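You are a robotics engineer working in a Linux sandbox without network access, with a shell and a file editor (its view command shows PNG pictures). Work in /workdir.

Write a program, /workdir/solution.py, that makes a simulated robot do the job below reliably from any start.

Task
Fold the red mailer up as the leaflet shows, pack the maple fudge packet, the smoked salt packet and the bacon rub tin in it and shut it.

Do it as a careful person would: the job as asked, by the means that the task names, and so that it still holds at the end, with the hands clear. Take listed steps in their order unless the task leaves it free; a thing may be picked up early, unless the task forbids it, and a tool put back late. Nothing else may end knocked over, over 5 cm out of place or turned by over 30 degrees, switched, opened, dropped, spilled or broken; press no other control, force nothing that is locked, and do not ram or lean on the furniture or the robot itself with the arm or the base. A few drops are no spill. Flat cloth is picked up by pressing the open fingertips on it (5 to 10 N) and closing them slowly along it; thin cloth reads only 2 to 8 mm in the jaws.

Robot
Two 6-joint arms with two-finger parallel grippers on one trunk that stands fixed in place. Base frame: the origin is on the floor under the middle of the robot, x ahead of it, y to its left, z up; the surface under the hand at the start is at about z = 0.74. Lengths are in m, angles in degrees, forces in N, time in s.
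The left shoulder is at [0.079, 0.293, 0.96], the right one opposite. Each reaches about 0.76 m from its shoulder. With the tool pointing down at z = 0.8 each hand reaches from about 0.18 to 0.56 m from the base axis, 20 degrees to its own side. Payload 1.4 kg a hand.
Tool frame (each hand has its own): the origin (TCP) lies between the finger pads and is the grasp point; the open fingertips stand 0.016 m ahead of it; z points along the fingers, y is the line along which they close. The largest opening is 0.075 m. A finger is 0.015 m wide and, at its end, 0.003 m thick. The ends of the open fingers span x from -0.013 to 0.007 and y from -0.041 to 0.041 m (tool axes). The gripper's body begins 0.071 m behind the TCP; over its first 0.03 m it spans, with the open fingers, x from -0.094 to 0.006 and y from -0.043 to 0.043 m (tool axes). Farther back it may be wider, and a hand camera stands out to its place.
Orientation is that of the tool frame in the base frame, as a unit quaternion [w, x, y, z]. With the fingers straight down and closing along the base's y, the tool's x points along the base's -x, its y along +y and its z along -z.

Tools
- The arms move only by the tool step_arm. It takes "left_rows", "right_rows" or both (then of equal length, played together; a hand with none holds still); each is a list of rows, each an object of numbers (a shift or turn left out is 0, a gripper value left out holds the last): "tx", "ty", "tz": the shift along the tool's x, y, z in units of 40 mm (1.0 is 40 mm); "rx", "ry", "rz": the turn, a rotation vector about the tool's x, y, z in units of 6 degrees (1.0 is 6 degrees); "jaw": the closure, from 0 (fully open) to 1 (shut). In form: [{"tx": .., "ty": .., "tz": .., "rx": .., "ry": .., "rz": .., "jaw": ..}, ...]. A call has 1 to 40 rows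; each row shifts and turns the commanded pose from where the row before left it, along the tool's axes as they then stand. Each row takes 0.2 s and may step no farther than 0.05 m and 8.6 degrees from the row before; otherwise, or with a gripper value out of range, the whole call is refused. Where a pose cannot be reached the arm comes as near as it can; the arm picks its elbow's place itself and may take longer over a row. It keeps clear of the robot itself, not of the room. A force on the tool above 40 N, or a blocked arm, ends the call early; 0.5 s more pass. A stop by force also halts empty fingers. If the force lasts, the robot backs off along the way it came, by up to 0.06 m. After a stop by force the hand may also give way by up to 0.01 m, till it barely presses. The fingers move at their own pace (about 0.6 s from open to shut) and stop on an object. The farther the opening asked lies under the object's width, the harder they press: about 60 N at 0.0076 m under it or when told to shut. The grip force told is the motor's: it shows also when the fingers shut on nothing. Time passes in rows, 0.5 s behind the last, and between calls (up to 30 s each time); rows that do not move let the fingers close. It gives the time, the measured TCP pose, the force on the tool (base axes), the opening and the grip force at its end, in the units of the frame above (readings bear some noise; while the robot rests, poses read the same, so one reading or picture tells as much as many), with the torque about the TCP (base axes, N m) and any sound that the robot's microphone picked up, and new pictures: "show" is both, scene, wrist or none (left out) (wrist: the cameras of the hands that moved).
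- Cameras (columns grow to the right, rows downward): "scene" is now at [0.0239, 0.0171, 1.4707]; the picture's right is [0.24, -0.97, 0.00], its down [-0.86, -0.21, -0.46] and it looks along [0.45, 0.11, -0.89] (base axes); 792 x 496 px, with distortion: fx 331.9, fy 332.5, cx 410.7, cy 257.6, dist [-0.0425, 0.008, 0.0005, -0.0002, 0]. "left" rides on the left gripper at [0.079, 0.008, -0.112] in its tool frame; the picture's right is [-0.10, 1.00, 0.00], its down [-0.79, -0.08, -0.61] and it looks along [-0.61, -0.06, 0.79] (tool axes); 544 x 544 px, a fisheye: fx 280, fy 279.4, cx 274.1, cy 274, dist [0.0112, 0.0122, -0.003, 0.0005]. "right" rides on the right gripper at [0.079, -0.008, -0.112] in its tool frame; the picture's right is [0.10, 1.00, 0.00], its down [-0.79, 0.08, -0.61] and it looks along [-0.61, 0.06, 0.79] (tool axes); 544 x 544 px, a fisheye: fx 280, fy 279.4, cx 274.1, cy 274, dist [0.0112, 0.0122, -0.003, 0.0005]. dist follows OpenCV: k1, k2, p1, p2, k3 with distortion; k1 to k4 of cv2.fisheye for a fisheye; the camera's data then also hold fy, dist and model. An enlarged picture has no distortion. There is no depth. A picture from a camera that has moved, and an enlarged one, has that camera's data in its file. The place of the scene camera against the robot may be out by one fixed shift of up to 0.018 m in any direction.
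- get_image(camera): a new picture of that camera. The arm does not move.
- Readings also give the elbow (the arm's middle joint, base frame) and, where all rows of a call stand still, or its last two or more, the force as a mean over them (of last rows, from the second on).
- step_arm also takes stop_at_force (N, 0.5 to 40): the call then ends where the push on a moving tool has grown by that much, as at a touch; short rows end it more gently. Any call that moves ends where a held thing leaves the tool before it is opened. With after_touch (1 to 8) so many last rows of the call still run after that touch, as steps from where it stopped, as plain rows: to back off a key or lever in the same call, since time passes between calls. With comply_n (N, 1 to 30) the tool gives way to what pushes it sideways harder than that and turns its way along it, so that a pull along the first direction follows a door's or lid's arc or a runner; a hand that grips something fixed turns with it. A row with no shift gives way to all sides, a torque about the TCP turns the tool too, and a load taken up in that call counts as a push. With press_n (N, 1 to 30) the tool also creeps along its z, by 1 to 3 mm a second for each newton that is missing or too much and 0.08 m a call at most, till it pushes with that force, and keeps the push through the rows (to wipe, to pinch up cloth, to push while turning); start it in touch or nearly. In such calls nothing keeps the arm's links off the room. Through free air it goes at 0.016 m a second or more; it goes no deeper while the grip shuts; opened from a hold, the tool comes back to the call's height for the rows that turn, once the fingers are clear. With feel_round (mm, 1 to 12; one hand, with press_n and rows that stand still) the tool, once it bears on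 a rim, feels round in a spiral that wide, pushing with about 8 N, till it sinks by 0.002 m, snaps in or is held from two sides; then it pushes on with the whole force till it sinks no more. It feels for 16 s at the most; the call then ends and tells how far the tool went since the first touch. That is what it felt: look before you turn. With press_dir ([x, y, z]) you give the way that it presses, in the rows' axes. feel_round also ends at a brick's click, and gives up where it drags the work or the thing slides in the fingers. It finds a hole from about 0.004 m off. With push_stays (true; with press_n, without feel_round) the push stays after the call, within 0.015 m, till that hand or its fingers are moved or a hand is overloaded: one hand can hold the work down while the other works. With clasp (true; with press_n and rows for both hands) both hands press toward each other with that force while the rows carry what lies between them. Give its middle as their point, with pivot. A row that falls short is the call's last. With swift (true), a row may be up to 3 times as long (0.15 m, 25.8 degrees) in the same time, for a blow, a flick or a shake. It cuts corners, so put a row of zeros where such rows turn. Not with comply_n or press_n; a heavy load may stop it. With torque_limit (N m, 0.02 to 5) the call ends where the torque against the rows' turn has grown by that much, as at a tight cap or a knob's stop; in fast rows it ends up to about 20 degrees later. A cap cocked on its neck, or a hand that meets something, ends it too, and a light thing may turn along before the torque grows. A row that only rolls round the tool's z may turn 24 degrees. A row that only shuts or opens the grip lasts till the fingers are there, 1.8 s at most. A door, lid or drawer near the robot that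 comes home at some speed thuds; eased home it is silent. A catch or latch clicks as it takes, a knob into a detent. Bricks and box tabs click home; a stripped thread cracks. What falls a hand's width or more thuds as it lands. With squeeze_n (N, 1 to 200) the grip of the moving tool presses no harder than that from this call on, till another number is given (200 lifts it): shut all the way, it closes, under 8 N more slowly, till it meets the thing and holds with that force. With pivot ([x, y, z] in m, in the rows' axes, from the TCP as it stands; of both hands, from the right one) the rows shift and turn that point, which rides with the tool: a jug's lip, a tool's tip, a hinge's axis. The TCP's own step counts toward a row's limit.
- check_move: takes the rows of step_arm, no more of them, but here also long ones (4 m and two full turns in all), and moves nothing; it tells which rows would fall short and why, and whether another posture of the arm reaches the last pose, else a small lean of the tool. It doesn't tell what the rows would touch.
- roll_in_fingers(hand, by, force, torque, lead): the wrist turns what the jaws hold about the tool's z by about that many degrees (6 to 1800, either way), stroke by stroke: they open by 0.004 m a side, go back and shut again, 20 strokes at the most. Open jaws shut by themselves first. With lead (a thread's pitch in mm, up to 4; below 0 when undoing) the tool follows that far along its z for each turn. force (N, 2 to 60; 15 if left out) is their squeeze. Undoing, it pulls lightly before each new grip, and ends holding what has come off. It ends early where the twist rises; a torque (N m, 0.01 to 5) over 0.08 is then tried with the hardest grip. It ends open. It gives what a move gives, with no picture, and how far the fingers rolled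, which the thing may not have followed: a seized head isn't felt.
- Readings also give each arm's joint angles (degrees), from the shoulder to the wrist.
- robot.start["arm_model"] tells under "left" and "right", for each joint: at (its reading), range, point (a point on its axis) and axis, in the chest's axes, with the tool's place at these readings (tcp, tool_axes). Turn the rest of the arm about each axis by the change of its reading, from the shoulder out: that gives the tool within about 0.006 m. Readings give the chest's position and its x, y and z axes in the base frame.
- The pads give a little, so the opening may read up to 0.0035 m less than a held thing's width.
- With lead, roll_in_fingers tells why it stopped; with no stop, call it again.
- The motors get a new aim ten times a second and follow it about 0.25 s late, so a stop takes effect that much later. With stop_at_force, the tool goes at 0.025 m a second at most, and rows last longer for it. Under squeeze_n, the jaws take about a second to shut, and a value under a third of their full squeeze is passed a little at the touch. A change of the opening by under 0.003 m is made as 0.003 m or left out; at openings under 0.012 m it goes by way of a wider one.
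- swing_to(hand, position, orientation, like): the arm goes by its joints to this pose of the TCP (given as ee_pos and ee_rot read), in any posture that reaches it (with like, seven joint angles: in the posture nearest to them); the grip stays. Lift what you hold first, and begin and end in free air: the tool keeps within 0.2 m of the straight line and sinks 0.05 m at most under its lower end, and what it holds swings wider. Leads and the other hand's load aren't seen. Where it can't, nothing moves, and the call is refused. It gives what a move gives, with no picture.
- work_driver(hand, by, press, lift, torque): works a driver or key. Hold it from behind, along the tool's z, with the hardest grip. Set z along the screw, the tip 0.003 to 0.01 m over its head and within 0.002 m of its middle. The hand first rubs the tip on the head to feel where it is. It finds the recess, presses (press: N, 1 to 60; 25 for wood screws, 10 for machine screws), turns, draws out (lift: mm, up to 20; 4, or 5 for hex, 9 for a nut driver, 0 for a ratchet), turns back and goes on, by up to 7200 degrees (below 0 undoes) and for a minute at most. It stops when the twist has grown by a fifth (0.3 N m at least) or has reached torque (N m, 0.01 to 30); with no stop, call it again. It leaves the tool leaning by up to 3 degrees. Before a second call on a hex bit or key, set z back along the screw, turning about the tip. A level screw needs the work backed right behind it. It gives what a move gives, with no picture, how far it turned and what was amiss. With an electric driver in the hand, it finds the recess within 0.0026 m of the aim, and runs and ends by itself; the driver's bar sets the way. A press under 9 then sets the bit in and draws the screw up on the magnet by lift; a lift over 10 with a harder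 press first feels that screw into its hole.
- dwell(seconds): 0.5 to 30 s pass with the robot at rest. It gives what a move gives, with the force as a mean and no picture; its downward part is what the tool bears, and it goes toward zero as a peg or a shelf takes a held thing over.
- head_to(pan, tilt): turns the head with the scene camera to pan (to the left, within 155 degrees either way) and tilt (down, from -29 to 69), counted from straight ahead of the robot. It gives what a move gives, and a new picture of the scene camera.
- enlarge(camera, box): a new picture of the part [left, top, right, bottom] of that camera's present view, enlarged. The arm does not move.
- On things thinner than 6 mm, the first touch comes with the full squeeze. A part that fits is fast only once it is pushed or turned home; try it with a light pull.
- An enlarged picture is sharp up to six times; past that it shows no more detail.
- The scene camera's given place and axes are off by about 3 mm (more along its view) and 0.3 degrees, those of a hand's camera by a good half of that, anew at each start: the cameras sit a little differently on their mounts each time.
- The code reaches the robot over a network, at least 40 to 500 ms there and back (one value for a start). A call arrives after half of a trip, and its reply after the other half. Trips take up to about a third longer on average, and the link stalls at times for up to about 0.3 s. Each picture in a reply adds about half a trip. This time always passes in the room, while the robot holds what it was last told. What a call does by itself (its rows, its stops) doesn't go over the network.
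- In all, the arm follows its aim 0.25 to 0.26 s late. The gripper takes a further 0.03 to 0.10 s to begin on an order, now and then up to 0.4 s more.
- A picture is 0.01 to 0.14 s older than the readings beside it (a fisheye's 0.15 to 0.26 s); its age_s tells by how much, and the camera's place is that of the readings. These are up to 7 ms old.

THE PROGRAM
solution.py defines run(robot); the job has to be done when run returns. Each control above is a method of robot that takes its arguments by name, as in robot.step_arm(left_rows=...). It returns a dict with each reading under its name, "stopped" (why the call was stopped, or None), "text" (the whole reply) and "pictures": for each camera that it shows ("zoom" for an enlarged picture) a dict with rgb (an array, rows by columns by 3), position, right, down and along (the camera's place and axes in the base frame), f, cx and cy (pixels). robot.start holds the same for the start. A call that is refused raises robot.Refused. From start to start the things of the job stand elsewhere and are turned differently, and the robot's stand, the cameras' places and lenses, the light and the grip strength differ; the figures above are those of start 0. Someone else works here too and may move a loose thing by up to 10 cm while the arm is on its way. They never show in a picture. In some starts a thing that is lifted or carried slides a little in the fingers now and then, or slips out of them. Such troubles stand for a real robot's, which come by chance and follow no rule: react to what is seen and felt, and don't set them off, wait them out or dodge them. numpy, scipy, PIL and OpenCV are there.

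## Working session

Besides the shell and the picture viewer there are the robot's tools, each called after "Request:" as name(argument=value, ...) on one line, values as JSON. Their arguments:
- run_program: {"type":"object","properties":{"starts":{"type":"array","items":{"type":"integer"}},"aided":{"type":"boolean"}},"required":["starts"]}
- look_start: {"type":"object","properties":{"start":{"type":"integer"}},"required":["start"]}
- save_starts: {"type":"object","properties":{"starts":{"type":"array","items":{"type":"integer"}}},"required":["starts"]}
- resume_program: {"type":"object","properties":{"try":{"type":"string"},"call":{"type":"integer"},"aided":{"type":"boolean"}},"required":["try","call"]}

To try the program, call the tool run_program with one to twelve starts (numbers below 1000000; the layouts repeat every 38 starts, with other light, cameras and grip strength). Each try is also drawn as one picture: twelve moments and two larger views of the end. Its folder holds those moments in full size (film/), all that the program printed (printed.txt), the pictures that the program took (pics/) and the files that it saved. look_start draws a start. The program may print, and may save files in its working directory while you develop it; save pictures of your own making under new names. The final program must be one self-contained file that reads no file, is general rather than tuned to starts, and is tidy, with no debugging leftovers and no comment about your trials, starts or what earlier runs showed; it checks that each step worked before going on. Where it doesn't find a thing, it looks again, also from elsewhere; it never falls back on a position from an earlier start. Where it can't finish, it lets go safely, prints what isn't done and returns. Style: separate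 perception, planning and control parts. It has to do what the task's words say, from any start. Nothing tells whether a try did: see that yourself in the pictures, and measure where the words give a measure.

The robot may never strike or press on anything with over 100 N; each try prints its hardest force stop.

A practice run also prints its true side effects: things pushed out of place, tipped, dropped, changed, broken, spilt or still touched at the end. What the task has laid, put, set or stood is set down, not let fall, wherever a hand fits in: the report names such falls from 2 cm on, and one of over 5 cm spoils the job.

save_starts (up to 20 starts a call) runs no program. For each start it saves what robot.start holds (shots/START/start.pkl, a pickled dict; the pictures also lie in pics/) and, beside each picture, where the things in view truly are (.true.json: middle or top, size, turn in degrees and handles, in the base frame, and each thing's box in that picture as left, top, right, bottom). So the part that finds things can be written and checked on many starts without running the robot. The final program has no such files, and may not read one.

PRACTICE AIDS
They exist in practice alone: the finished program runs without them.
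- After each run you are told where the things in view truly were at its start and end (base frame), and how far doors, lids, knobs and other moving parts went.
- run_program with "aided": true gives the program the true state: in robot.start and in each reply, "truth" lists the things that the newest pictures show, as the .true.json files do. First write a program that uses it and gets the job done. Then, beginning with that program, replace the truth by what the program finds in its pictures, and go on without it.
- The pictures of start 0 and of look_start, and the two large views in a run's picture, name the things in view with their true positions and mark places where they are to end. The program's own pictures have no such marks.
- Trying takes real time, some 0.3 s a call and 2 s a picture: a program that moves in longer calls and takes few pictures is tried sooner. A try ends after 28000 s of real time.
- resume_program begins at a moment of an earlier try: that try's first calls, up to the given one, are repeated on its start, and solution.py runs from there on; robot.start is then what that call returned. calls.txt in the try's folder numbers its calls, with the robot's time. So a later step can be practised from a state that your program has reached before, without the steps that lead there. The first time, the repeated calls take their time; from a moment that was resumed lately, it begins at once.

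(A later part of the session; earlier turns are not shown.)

```bash
cd /workdir/dev; wc -l src/*.py devtail.py stages.py; cat src/00_head.py src/10_model.py
```

```text
  134 src/00_head.py
  139 src/10_model.py
  240 src/20_control.py
  283 src/30_vision.py
  106 src/35_sight.py
  212 src/40_paths.py
  401 src/50_job.py
   83 devtail.py
   30 stages.py
 1628 total
"""Folds the red mailer, packs the two packets and the tin in it and shuts it.

Lengths are in millimetres, angles in degrees and forces in newtons. The world frame is the
robot's base frame, lifted to the table top. The mailer's frame lies under the middle of its
bottom, with x to the right, y toward the lid and z up. A hand's frame is the tool frame, moved
to the ends of the fingers.
"""
import itertools

import cv2
import numpy as np
from scipy.spatial.transform import Rotation

HANDS = ("left", "right")
TABLE_HEIGHT = 740.0
X, Y, Z = np.eye(3)


class Failure(Exception):
    """A step of the job could not be done."""


# ==========================================================================================
# Geometry
# ==========================================================================================

def vec(*values):
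    return np.array(values, float)


def norm(v):
    return float(np.linalg.norm(v))


def unit(v):
    return np.asarray(v, float) / norm(v)


def sin(degrees):
    return np.sin(np.radians(degrees))


def cos(degrees):
    return np.cos(np.radians(degrees))


def tan(degrees):
    return np.tan(np.radians(degrees))


def wrap(degrees):
    return (degrees + 180.0) % 360.0 - 180.0


def bearing(v):
    return float(np.degrees(np.arctan2(v[1], v[0])))


def cross(a, b):
    return a[..., [1, 2, 0]] * b[..., [2, 0, 1]] - a[..., [2, 0, 1]] * b[..., [1, 2, 0]]


def skew(v):
    return np.array([[0.0, -v[2], v[1]], [v[2], 0.0, -v[0]], [-v[1], v[0], 0.0]])


def rot_exp(w):
    """Rotation matrix of a rotation vector in radians."""
    angle = float(np.sqrt(w[0] * w[0] + w[1] * w[1] + w[2] * w[2]))
    if angle < 1e-12:
        return np.eye(3)
    k = skew(np.asarray(w) / angle)
    return np.eye(3) + np.sin(angle) * k + (1 - np.cos(angle)) * (k @ k)


def rot_log(R):
    """Rotation vector in radians of a rotation matrix."""
    v = np.array([R[2, 1] - R[1, 2], R[0, 2] - R[2, 0], R[1, 0] - R[0, 1]]) / 2
    sine, cosine = norm(v), (np.trace(R) - 1) / 2
    if cosine < -0.99:
        return Rotation.from_matrix(R).as_rotvec()
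    return v if sine < 1e-9 else v * np.arctan2(sine, cosine) / sine


def turn(axis, degrees):
    return rot_exp(unit(axis) * np.radians(degrees))


def world_point(metres):
    """A point given in the robot's base frame, in the world frame."""
    return np.asarray(metres, float) * 1000 - TABLE_HEIGHT * Z


class Pose:
    """A rigid frame: origin p and axes R."""

    def __init__(self, p=(0, 0, 0), R=None):
        self.p = np.asarray(p, float)
        self.R = np.eye(3) if R is None else R

    @staticmethod
    def flat(x, y, yaw):
        return Pose((x, y, 0), turn(Z, yaw))

    @staticmethod
    def hinged(point, axis, degrees):
        """The motion that turns about an axis through a point."""
        R = turn(axis, degrees)
        return Pose(point - R @ point, R)

    @property
    def yaw(self):
        return bearing(self.R[:, 0])

    def __matmul__(self, other):
        return Pose(self.p + self.R @ other.p, self.R @ other.R)

    def __call__(self, points):
        return np.asarray(points, float) @ self.R.T + self.p

    def inverse(self):
        return Pose(-self.R.T @ self.p, self.R.T)

    def shifted(self, shift):
        return Pose(self.p + shift, self.R)

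    def nudged(self, twist):
        """Shifted by twist[:3] and turned about its own origin by twist[3:] (radians)."""
        return Pose(self.p + twist[:3], rot_exp(twist[3:]) @ self.R)

    def twist_to(self, other):
        return np.r_[other.p - self.p, rot_log(other.R @ self.R.T)]


# ==========================================================================================
# Models of the mailer and of the robot
# ==========================================================================================

CARD = 2.6
CREASE_TORQUE = 1.8  # N mm for each mm of a crease that is being bent
LEFT, RIGHT = -1, 1
SIDE_NAME = {LEFT: "left", RIGHT: "right"}


class Panel:
    """A stiff part of the blank: its outline as it lies flat, and the crease that carries it."""

    def __init__(self, parent, hinge, outward, outline):
        self.parent = parent
        self.hinge = vec(*hinge, CARD / 2)
        self.outward = vec(*outward, 0)
        self.axis = cross(self.outward, Z)
        outline = np.array(outline, float)
        if np.sum(outline[:, 0] * np.roll(outline[:, 1], -1) - outline[:, 1] * np.roll(outline[:, 0], -1)) < 0:
            outline = outline[::-1]
        self.outline = np.c_[outline, np.full(len(outline), CARD / 2)]
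        self.torque = CREASE_TORQUE * np.ptp(self.outline @ self.axis)


def mailer_panels():
    """The panels of the blank, each after the one that it hangs on."""
    def across(half):
        return half + [(-x, y) for x, y in half[::-1] if x]

    def along(half):
        return half + [(x, -y) for x, y in half[::-1]]

    panels = {
        "bottom": Panel(None, (0, 0), (1, 0), across([(98.3, -56.5), (98.3, 56.5)])),
        "front wall": Panel("bottom", (0, -56.5), (0, -1), across(
            [(0, -108.5), (6, -110.5), (9.5, -115), (10, -119), (95.3, -119), (95.3, -56.5)])),
        "back wall": Panel("bottom", (0, 56.5), (0, 1), across([(95.3, 56.5), (95.3, 119.6)])),
        "lid": Panel("back wall", (0, 119.6), (0, 1), across([(87.6, 119.6), (87.6, 229.3)])),
        "tuck flap": Panel("lid", (0, 229.3), (0, 1), across(
            [(82.7, 229.3), (82.7, 263), (81, 271.5), (76.3, 278.7), (69, 283.5), (60.7, 285.2)])),
    }
    ear = [(95, 59.5), (143.5, 59.5), (147.5, 63.5), (147.5, 101.7), (122.5, 115.3), (95, 117.3)]
    wing = [(87.3, 121.5), (97, 123), (106, 127.5), (115, 134), (124, 143.5), (141.3, 168),
            (141.3, 203), (87.3, 222)]
    right_half = {
        "front ear": ("front wall", (95, -88), [(x, -y) for x, y in ear]),
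        "back ear": ("back wall", (95, 88), ear),
        "outer wall": ("bottom", (98.3, 0), along([(98.3, 58), (161.4, 58)])),
        "wall top": ("outer wall", (161.4, 0), along([(161.4, 54), (168.1, 54)])),
        "inner wall": ("wall top", (168.1, 0), along([(168.1, 53.7), (230.4, 50.8)])),
        "lid wing": ("lid", (87.3, 175), wing),
    }
    for side, prefix in SIDE_NAME.items():
        for name, (parent, hinge, outline) in right_half.items():
            parent = f"{prefix} {parent}" if parent in right_half else parent
            panels[f"{prefix} {name}"] = Panel(parent, (side * hinge[0], hinge[1]), (side, 0),
                                               [(side * x, y) for x, y in outline])
    return panels


PANELS = mailer_panels()
CREASES = [name for name in PANELS if name != "bottom"]


def part(side, name):
    return f"{SIDE_NAME[side]} {name}"


def fold(angles):
    """For each panel, the motion that takes it from the flat blank to its folded place."""
    motions = {"bottom": Pose()}
    for name in CREASES:
        panel, angle = PANELS[name], angles.get(name, 0.0)
        motions[name] = motions[panel.parent]
        if angle:
            motions[name] = motions[name] @ Pose.hinged(panel.hinge, panel.axis, angle)
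    return motions


class Chain:
    """Kinematics of one arm as its motors read it. Joint angles are in radians."""

    JOINTS = [0, 1, 3, 4, 5, 6]
    FINGER_END = 16.0

    def __init__(self, model, chest):
        self.q0 = np.radians(model["at"])[self.JOINTS]
        self.limits = np.radians(model["range"])[self.JOINTS]
        self.points = chest(np.array(model["point"])[self.JOINTS] * 1000)
        self.axes = np.array([chest.R @ unit(model["axis"][i]) for i in self.JOINTS])
        axes = Rotation.from_matrix(np.array(model["tool_axes"]).T).as_matrix()
        self.hand = chest @ Pose(np.array(model["tcp"]) * 1000, axes) @ Pose(self.FINGER_END * Z)
        self._k = np.array([skew(axis) for axis in self.axes])
        self._kk = self._k @ self._k

    def links(self, q):
        """The hand's pose, and a point on each joint's axis with the axis itself."""
        d = (q - self.q0)[:, None, None]
        turns = np.eye(3) + np.sin(d) * self._k + (1 - np.cos(d)) * self._kk
        R, t = np.eye(3), np.zeros(3)
        axes, points = np.empty((6, 3)), np.empty((6, 3))
        for i in range(6):
            axes[i], points[i] = R @ self.axes[i], R @ self.points[i] + t
            R = R @ turns[i]
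            t = points[i] - R @ self.points[i]
        return Pose(t, R) @ self.hand, points, axes

    def forward(self, q):
        """The hand's pose and its Jacobian."""
        hand, points, axes = self.links(q)
        return hand, np.vstack([cross(axes, hand.p - points).T, axes.T])

    def inverse(self, goal, q, forward=None, margin=0.0):
        """The joint angles that come nearest to the goal from the guess q, and the miss."""
        forward = forward or self.forward
        weight = vec(1, 1, 1, 100, 100, 100)
        low, high = self.limits[:, 0] + margin, self.limits[:, 1] - margin
        q = np.clip(q, low, high)
        for _ in range(40):
            hand, J = forward(q)
            error, J = hand.twist_to(goal) * weight, J * weight[:, None]
            slope = J.T @ error
            J = J * ~((q <= low) & (slope < 0) | (q >= high) & (slope > 0))
            step = np.linalg.solve(J.T @ J + (10 + 2 * norm(error)) * np.eye(6), J.T @ error)
            size = np.abs(step).max()
            if size < 2e-5:
                break
            q = np.clip(q + step * min(1.0, 0.4 / size), low, high)
        return q, norm(error)

    def guess(self, goal):
        """An elbow-up posture from which the inverse kinematics find the goal."""
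        azimuth = np.radians(bearing(goal.p - self.points[0]))
        if self.axes[0][2] < 0:
            azimuth = -azimuth
        return np.r_[azimuth, np.radians([40, 85, 55, 90, 0])]
```

```bash
cd /workdir/dev; cat src/20_control.py
```

```text
# ==========================================================================================
# Control
# ==========================================================================================

OPEN = 75.0


class Blocked(Failure):
    """The robot ended a motion early."""


class Lost(Blocked):
    """The robot ended a motion because something went out of the fingers."""


class Way:
    """A point of a hand's path: its pose, its opening, and the force and torque that it is to exert."""

    def __init__(self, pose, force=(0, 0, 0), width=None, torque=(0, 0, 0)):
        self.pose, self.width = pose, width
        self.force, self.torque = np.asarray(force, float), np.asarray(torque, float)

    @property
    def load(self):
        return np.r_[self.force, self.torque]

    def seen_from(self, frame):
        """The same way, given in the frame in which `frame` places this one's."""
        return Way(frame @ self.pose, frame.R @ self.force, self.width, frame.R @ self.torque)


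class Arm:
    """One arm. It turns paths into rows that allow for its soft and sticky joints."""

    STIFFNESS = vec(80, 80, 80, 10, 10, 10) * 1000
    DEAD_BAND = np.radians([0.35, 1.5, 0.95, 0.8, 0.8, 0.8])
    LIMIT_MARGIN, MOST_BEND = np.radians(2.0), np.radians(13.5)
    STAND_CORNER = vec(150, 153)
    FINGER_SPHERES = [(0, 1.5, -6, 8), (-4, 3, -17, 12), (-11, 4, -33, 18), (-6, 8, -55, 17), (-34, 8, -58, 22),
                      (-12, 10, -76, 21), (-42, 10, -78, 21), (-72, 10, -80, 21)]
    GRIPPER_SPHERES = [(x, y, -102, 27) for x in (-16, -44, -72) for y in (-22, 22)] + [
        (-44, 0, -135, 36), (-44, 0, -170, 36), (15, 0, -138, 15), (38, 0, -138, 15), (60, 0, -138, 15),
        (89, 0, -140, 24)]

    def __init__(self, name, start):
        self.name = name
        chest = Pose(world_point(start["chest position"]), np.array(start["chest axes"]).T)
        self.chain = Chain(start["arm_model"][name], chest)
        self.joint_offsets, self.stand = np.zeros(6), Pose()
        self.bands = np.array([self.DEAD_BAND, self.DEAD_BAND])
        self.read(start)
        self.restart()
        self.width_sent = self.width

    def read(self, reply):
        w, x, y, z = reply[f"{self.name}_ee_rot"]
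        tool = Pose(world_point(reply[f"{self.name}_ee_pos"]), Rotation.from_quat([x, y, z, w]).as_matrix())
        self.reading = tool @ Pose(Chain.FINGER_END * Z)
        joints = np.radians(reply[f"{self.name}_joint angles"])[Chain.JOINTS]
        self.q = self.chain.inverse(self.reading, joints)[0]
        self.width = reply[f"{self.name}_width"] * 1000
        self.sensed_force = np.array(reply[f"{self.name}_contact_force"], float)

    def restart(self):
        """Take the pose that is read as the one that is commanded."""
        self.aim, self.aim_q, self.goal_q = self.reading, self.q, self.q
        self.heading, self.load = np.zeros(6), np.zeros(6)

    def fell_short(self):
        """The robot has changed the command: reckon it from where the joints have got to."""
        self.goal_q, self.load = self.q, np.zeros(6)
        self.aim_q = self.q + self.heading * self.DEAD_BAND
        self.aim = self.chain.forward(self.aim_q)[0]

    def forward(self, q):
        """The hand's true pose at these joint readings, and its Jacobian."""
        hand, J = self.chain.forward(q + self.joint_offsets)
        return self.stand @ hand, J

    @property
    def pose(self):
        return self.forward(self.q)[0]

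    @property
    def goal(self):
        return self.forward(self.goal_q)[0]

    def solve(self, pose, q=None):
        """Joint readings for a true pose, and by how much they miss it."""
        return self.chain.inverse(pose, self.chain.guess(pose) if q is None else q, self.forward, self.LIMIT_MARGIN)

    def spheres(self, q=None, width=None, upper_arm=True):
        """Centres and radii of spheres that cover the arm and its gripper."""
        hand, points, axes = self.chain.links((self.q if q is None else q) + self.joint_offsets)
        half = (self.width if width is None else width) / 2
        gripper = [(x, side * (half + y), z, r) for side in (-1, 1) for x, y, z, r in self.FINGER_SPHERES]
        gripper = np.array(gripper + self.GRIPPER_SPHERES)
        motor = points[4] + 30 * axes[4] * np.sign((points[4] - points[5]) @ axes[4])
        centres, radii = [hand(gripper[:, :3]), motor], [gripper[:, 3], [38]]
        for joint, count, radius in ((1, 6 * upper_arm, 50), (2, 7, 44), (3, 2, 40), (4, 2, 38)):
            centres.append(np.linspace(points[joint], points[joint + 1], count))
            radii.append(np.full(count, radius))
        return self.stand(np.vstack(centres)), np.concatenate(radii)

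    def bend(self, q, load):
        """How far a load at the hand bends each joint."""
        return self.chain.forward(q)[1].T @ load / self.STIFFNESS

    def ease(self, ways, least=0.0):
        """How far the ways stay from the arm's limits, in about degrees; no use going on under `least`."""
        ease, q = 30.0, None
        for way in ways:
            q, miss = self.solve(way.pose, q)
            joints, (low, high) = np.degrees(q), np.degrees(self.chain.limits).T
            centres, radii = self.spheres(q, way.width, upper_arm=False)
            plate = np.hypot(*np.maximum(centres[:, [0, 2]] - self.STAND_CORNER, 0).T) - radii
            spare = np.degrees(self.MOST_BEND - np.abs(self.bend(q, way.load)).max())
            ease = min(ease, (joints - low).min() - 2, (high - joints).min() - 2, (joints[2] - 22) / 2, 146 - joints[2],
                       80 - abs(joints[4] - 90), plate.min() / 2, 4 * spare + 6, 30 - 30 * miss)
            if ease < least:
                break
        return ease

    def rows_along(self, ways, step, swing):
        """Rows for straight lines from way to way, at most `step` mm and `swing` degrees each."""
        rows, pose, load, width = [], self.goal, self.load, self.width_sent
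        for way in ways:
            twist, end_width = pose.twist_to(way.pose), width if way.width is None else way.width
            count = int(max(norm(twist[:3]) / step, np.degrees(norm(twist[3:])) / swing,
                            norm(way.force - load[:3]) / 5, abs(end_width - width) / 25) + 0.99) or 1
            for share in np.arange(1, count + 1) / count:
                q = self.solve(pose.nudged(twist * share), self.goal_q)[0]
                rows += self._rows_to(q, load + (way.load - load) * share)
                self._set_width(rows[-1], width + (end_width - width) * share, share == 1)
            pose, load, width = way.pose, way.load, end_width
        return rows

    def rows_by_joints(self, ways, step, swing):
        """Rows for a journey through free air, on which the joints turn evenly."""
        rows = []
        for way in ways:
            first, last = self.goal_q, self.solve(way.pose)[0]
            shift = norm(way.pose.p - self.goal.p)
            count = int(max(shift / step, np.degrees(np.abs(last - first).max()) / swing)) + 1
            begin = len(rows)
            for share in np.arange(1, count + 1) / count:
                rows += self._rows_to(first + (last - first) * share, way.load)
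            if way.width is not None:
                self._set_width(rows[begin], way.width, True)
        return rows

    def _set_width(self, row, width, exact):
        if abs(width - self.width_sent) > (0.01 if exact else 3.5):
            self.width_sent = width
            row["jaw"] = float(np.clip(1 - width / OPEN, 0, 1))

    def _rows_to(self, q, load):
        """Aim beyond q by the joints' dead bands and by what the load bends them."""
        self.heading = np.clip(self.heading + (q - self.goal_q) / np.radians(0.15), -1, 1)
        self.goal_q, self.load = q, load
        bend = self.bend(q, load)
        bend *= min(1.0, self.MOST_BEND / (np.abs(bend).max() + 1e-9))
        aim_q = q + bend + self.heading * np.where(self.heading > 0, *self.bands)
        self.aim_q = np.clip(aim_q, *self.chain.limits.T)
        aim = self.chain.forward(self.aim_q)[0]
        to_tool = Pose(-Chain.FINGER_END * Z)
        change = (self.aim @ to_tool).inverse() @ aim @ to_tool
        self.aim = aim
        spin = rot_log(change.R)
        count = int(max(norm(change.p) / 49, np.degrees(norm(spin)) / 8.5)) + 1
        rows = []
        for i in range(count):
            shift = rot_exp(spin * i / count).T @ change.p
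            values = np.r_[shift / 40, np.degrees(spin) / 6] / count
            rows.append(dict(zip(("tx", "ty", "tz", "rx", "ry", "rz"), values.tolist())))
        return rows

    def learn_dead_bands(self):
        """At rest in free air, each joint trails its aim by its dead band."""
        trail = (self.aim_q - self.q) * self.heading
        for i in np.flatnonzero(np.abs(self.heading) == 1):
            band = self.bands[int(self.heading[i] < 0)]
            band[i] += 0.6 * (np.clip(trail[i], 0.2 * self.DEAD_BAND[i], 2 * self.DEAD_BAND[i]) - band[i])


class Body:
    """The robot: moves the two arms together and keeps their readings."""

    def __init__(self, robot):
        self.robot = robot
        self.arms = {name: Arm(name, robot.start) for name in HANDS}
        self.clicks = 0

    def move(self, paths, step=12.0, swing=5.0, rest=1, **options):
        """Lead each hand in straight lines along its ways, then rest for some rows."""
        rows = {hand: self.arms[hand].rows_along(ways, step, swing) for hand, ways in paths.items()}
        self._play(rows, rest, **options)

    def travel(self, paths, step=35.0, swing=7.0, rest=2):
        """Take each hand through free air to its ways."""
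        self._play({hand: self.arms[hand].rows_by_joints(ways, step, swing) for hand, ways in paths.items()}, rest)
        if rest >= 2:
            for hand in paths:
                self.arms[hand].learn_dead_bands()

    def wait(self, seconds):
        self._note(self.robot.dwell(seconds=seconds))

    def _play(self, rows, rest, **options):
        count = max(map(len, rows.values())) + rest
        rows = {hand: own + [{}] * (count - len(own)) for hand, own in rows.items()}
        for first in range(0, count, 40):
            reply = self.robot.step_arm(**{f"{hand}_rows": own[first:first + 40] for hand, own in rows.items()},
                                        **options)
            self._note(reply)
            if reply["stopped"]:
                self._restart(moving=rows)
                raise (Lost if "left the tool" in reply["stopped"] else Blocked)(reply["stopped"])
            for hand in rows:
                if f"{hand} hand out of reach" in reply["text"]:
                    self.arms[hand].fell_short()
                    raise Blocked(f"the {hand} hand fell short")

    def _restart(self, moving):
        """A stop leaves both arms slack where they are. One that was holding takes up its load again."""
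        holding = {hand: Way(arm.goal, arm.load[:3], None, arm.load[3:])
                   for hand, arm in self.arms.items() if hand not in moving and arm.load.any()}
        for arm in self.arms.values():
            arm.restart()
        for hand in moving:
            self.arms[hand].width_sent = self.arms[hand].width
        if holding:
            self.move({hand: [way] for hand, way in holding.items()})

    def _note(self, reply):
        self.clicks += sum(line.count("click") for line in reply["text"].splitlines() if line.startswith("heard"))
        for arm in self.arms.values():
            arm.read(reply)
```

```bash
cd /workdir/dev; cat src/40_paths.py
```

```text
# ==========================================================================================
# Planning: paths of the hands in the mailer's frame
# ==========================================================================================

def stance(side, inward, forward, camera):
    """Axes of a hand that comes from one side and points down, leaning inward and toward the lid.

    The bearing of its camera is counted from straight outward toward the lid.
    """
    z = unit(vec(-side * tan(inward), tan(forward), -1))
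    x = vec(side * cos(camera), sin(camera), 0)
    x = unit(x - Z * (x @ z) / z[2])
    return np.stack([x, cross(z, x), z], 1)


def finger_edges():
    """Points on the long edges of one finger, whose inner face lies at y = 0."""
    back = np.arange(0, 60.1, 0.5)
    slant, thickness = np.interp(back, [0, 27, 60], [-5.5, -28, -56]), np.interp(back, [0, 27, 60], [3, 7, 19])
    return np.vstack([np.c_[x + 0 * back, y + 0 * back, -back] for x in (6.5, slant) for y in (0, thickness)])


FINGER = finger_edges()
SHUT_FINGERS = np.vstack([FINGER, FINGER * [1, -1, 1]])


def one_finger(R, toward, width):
    """The edges of that finger of an open hand which lies toward a direction, and its end."""
    flip = vec(1, np.sign(R[:, 1] @ toward), 1)
    return (FINGER + width / 2 * Y) * flip, width / 2 * Y * flip


def standing_on(point, R):
    """The pose in which the lowest corner of the fingers' ends touches the height of a point."""
    return Pose(point - Z * (SHUT_FINGERS @ R[2]).min(), R)


def push(name, angles, spot, R, sense=1, finger=(SHUT_FINGERS, np.zeros(3)), crease=None, effort=1.0):
    """The way in which a fingertip bears on a spot of a panel and bends a crease.

    With sense 1 the finger is on the panel's outer face and folds it up, with -1 on its inner face.
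    """
    motions, (edges, end) = fold(angles), finger
    motion, crease = motions[name], crease or name
    spot = vec(*spot, CARD / 2)
    local = (edges - end) @ R.T @ motion.R + spot
    depth = (sense * (local[inside_outline(local, PANELS[name].outline), 2] - CARD / 2)).max() + CARD / 2
    normal = sense * motion.R[:, 2]
    lever = (spot - PANELS[crease].hinge) @ PANELS[crease].outward
    return Way(Pose(motion(spot) - depth * normal - R @ end, R), normal * effort * PANELS[crease].torque / lever)


def steps(first, last, size):
    """Values from first to last, at most `size` apart."""
    return np.linspace(first, last, int(abs(last - first) / size + 0.999) + 1)


def between(keys, at):
    """Interpolates in a table that maps numbers to tuples."""
    return [float(np.interp(at, list(keys), column)) for column in zip(*keys.values())]


def slack(way, shift=(0, 0, 0), width=None):
    """The same way without its force, and shifted."""
    return Way(way.pose.shifted(np.asarray(shift, float)), width=way.width if width is None else width)


class FrontGrip:
    """Ways of a hand that closes across the front wall, at some x and with some lean along it."""

    DEPTH, LEAST_HOLD, HINGE = 62.5, 22.0, PANELS["front wall"].hinge

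    def __init__(self, side, x, lean, camera):
        self.side, self.x, self.R = side, x, stance(camera, lean, 0, 0)
        self.corner = -(FINGER[:, [0, 2]] @ self.R[2, [0, 2]]).min()

    def bite(self, roll, span=OPEN, down=0.0, forward=0.0, lift=0.0, width=None):
        """One fingertip bears on the bottom; the other, `span` from it, lifts the wall by its edge."""
        rolled = turn(-X, roll - 2)
        tip, half = vec(self.x, -49, CARD + self.corner), rolled @ Y * span / 2
        near, far = vec(0, forward, -down), rolled @ Z * lift
        return Way(Pose(tip - half, rolled @ self.R), near + far, width, cross(half, near - far))

    def climb(self, first, roll, down):
        """The fingers close on the slanting wall and right it, one sliding up its inner face."""
        held, rolled, ways = self.DEPTH * sin(first), turn(-X, roll), []
        for width in steps(self.DEPTH * cos(first), np.sqrt(max(self.LEAST_HOLD ** 2 - held ** 2, 0)), 5):
            angle = np.degrees(np.arctan2(held, width))
            offset = vec(self.x, width / 2 - self.DEPTH * cos(angle), self.DEPTH * sin(angle) + 1 + self.corner - held)
            ways.append(Way(Pose(self.HINGE + rolled @ offset, rolled @ self.R), -down * Z, max(width - 2, 0),
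                            cross(rolled @ Y * width / 2, -down * Z) - X * PANELS["front wall"].torque))
        return ways

    def pinch(self, angle, down=0.0, width=None, height=24.0):
        """The fingers lie along the wall, their ends at some height on it."""
        rolled = turn(-X, angle - 90)
        torque = -X * PANELS["front wall"].torque * (angle > 95)
        return Way(Pose(self.HINGE + rolled @ vec(self.x, 0, height), rolled @ self.R), -down * Z, width, torque)


def front_grips():
    return [FrontGrip(*option) for option in itertools.product((LEFT, RIGHT), (-70, -32, 32, 70), (0, 15, 30), (-1, 1))]


def easiest(arms, options, ways_of):
    """The option whose ways lie farthest from the limits of the arm on its side, and that ease."""
    best, most = None, -np.inf
    for option in options:
        ease = arms[SIDE_NAME[option.side]].ease(ways_of(option), most)
        if ease > most:
            best, most = option, ease
    return best, most


def route(first, last):
    """Places of the mailer on its way from one to another."""
    twist = first.twist_to(last)
    count = int(max(norm(twist[:3]) / 40, np.degrees(norm(twist[3:])) / 12)) + 2
    return [first.nudged(twist * share) for share in np.linspace(0, 1, count)]


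def farthest_carry(arms, places, favourite):
    """The grip on the front wall that takes the mailer farthest along these places, and those it gets to."""
    for count in range(len(places), 1, -1):
        def ways_of(grip):
            return [grip.pinch(90, width=2).seen_from(place) for place in places[:count]] + [
                grip.pinch(90, width=OPEN, height=90).seen_from(place) for place in (places[0], places[count - 1])]

        for grips in ([favourite], front_grips()):
            grip, ease = easiest(arms, grips, ways_of)
            if ease > (2 if count > 2 else -3):
                return grip, places[:count]
    raise Failure("no hand reaches the front wall")


# How a hand stands while it swings an ear. The lid's wing hangs over a back ear, so that this
# takes two strokes: one from behind the wing and one from in front of it.
EAR_STANCES = {
    "front": {30: (30, 0, 0), 90: (30, 9, 0), 130: (30, 9, 0), 160: (30, 4, 0)},
    "back, flat": {0: (56, 0, -90)},
    "back": {40: (42, 30, 30), 70: (42, 22, 22), 125: (38, 25, 15), 160: (35, 30, 20)},
}


def ear_way(side, wall, stances, angles, angle):
    """The shut fingers swing an ear inward. A back ear is pushed low down, to spare its wall."""
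    name, y = part(side, f"{wall} ear"), -92 if wall == "front" else np.interp(angle, [100, 140], [75, 69])
    return push(name, {**angles, name: angle}, (side * 135, y), stance(side, *between(stances, angle)), effort=0.65)


def outer_wall_way(side, angle):
    """The shut fingers lift a side's three panels by their far end."""
    x, *lean = between({10: (216, 52, 0), 45: (205, 52, 10), 90: (190, 35, 20)}, angle)
    crease = part(side, "outer wall")
    return push(part(side, "inner wall"), {crease: angle}, (side * x, -8), stance(side, *lean, -90), crease=crease)


def roll_way(side, outer, roll):
    """One finger of the open hand rolls the inner wall over, while the other backs the outer wall."""
    inward, width, reach = between({0: (30, 40, 45), 60: (28, 66, 45), 90: (22, 72, 45), 115: (18, 58, 45),
                                    140: (12, 46, 48), 165: (5, 30, 54), 180: (2, 22, 55)}, roll)
    R = stance(side, inward, 27, -90)
    angles = {part(side, "outer wall"): outer, part(side, "wall top"): roll / 2, part(side, "inner wall"): roll / 2}
    way = push(part(side, "inner wall"), angles, (side * (168 + reach), -8), R, finger=one_finger(R, -side * X, width))
    backing = np.clip((roll - 90) / 30, 0, 1) * way.force[0] * X
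    return Way(way.pose, way.force - backing, width)


def wall_top_way(side, inward, forward, camera, y=0.0, force=0.0, x=94.0):
    """The shut fingers stand on the top of a rolled wall."""
    R = stance(side, inward, forward, camera)
    heights = SHUT_FINGERS @ R[2]
    corner = SHUT_FINGERS[heights < heights.min() + 0.3].mean(0)
    return Way(Pose(vec(side * x, y, 66) - R @ corner, R), -force * Z, 0)


def wing_way(side, angles, angle):
    """The shut fingers swing a wing of the upright lid inward."""
    name = part(side, "lid wing")
    lean = between({0: (55, 5, -35), 75: (48, 12, -10), 120: (38, 24, 5), 160: (32, 38, 0)}, angle)
    angles = {**angles, name: angle, "lid": angles["lid"] + 5 * cos(angle)}
    return push(name, angles, (side * 118, 165), stance(side, *lean), effort=0.5)


def tuck_pinch(side, angles, angle, width=None, back=0.0):
    """The fingers lie on the two faces of the tuck flap, coming slantwise from one side."""
    z, y = -vec(side * sin(60), cos(60), 0), -side * Z
    flat = Pose(vec(side * 55, 257, CARD / 2) - back * z, np.stack([cross(y, z), y, z], 1))
    return Way(fold({**angles, "tuck flap": angle})["tuck flap"] @ flat, width=width)


def closing_way(side, angles, lid, tuck, rest):
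    """One finger of the open hand bends the tuck flap in; the other comes to bear on the lid's top."""
    angles, reach, width = {**angles, "lid": lid, "tuck flap": tuck}, 38, 43
    R = stance(side, *between({10: (28, 3), 22: (24, 5), 35: (20, 11), 48: (15, 14), 58: (12, 22), 67: (12, 32)}, lid), 0)
    way = push("tuck flap", angles, (0, 229.3 + reach), R, finger=one_finger(R, -Y, width))
    motions = fold(angles)
    point = motions["tuck flap"](vec(0, 229.3 + reach, 0))
    arms = [point - motions[name](PANELS[name].hinge) for name in ("lid", "tuck flap")]
    torques = [PANELS["lid"].torque * np.clip(lid / 10, 0, 1),
               PANELS["tuck flap"].torque * np.clip((tuck - rest) / (0.85 * rest), 0, 1)]
    force = np.linalg.solve([[-arm[2], arm[1]] for arm in arms], torques) * (1 - 0.25 * (tuck > 100), 1)
    return Way(way.pose, 0.85 * vec(0, *force), width)


def lid_way(side, angles, lid, effort=1.0):
    """The far finger of the open hand presses the lid down."""
    R = stance(side, 12, np.interp(lid, [67, 90], [32, 20]), 0)
    way = push("lid", {**angles, "lid": lid}, (0, 191), R, finger=one_finger(R, Y, 68), effort=effort)
    return Way(way.pose, way.force, 68)
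```

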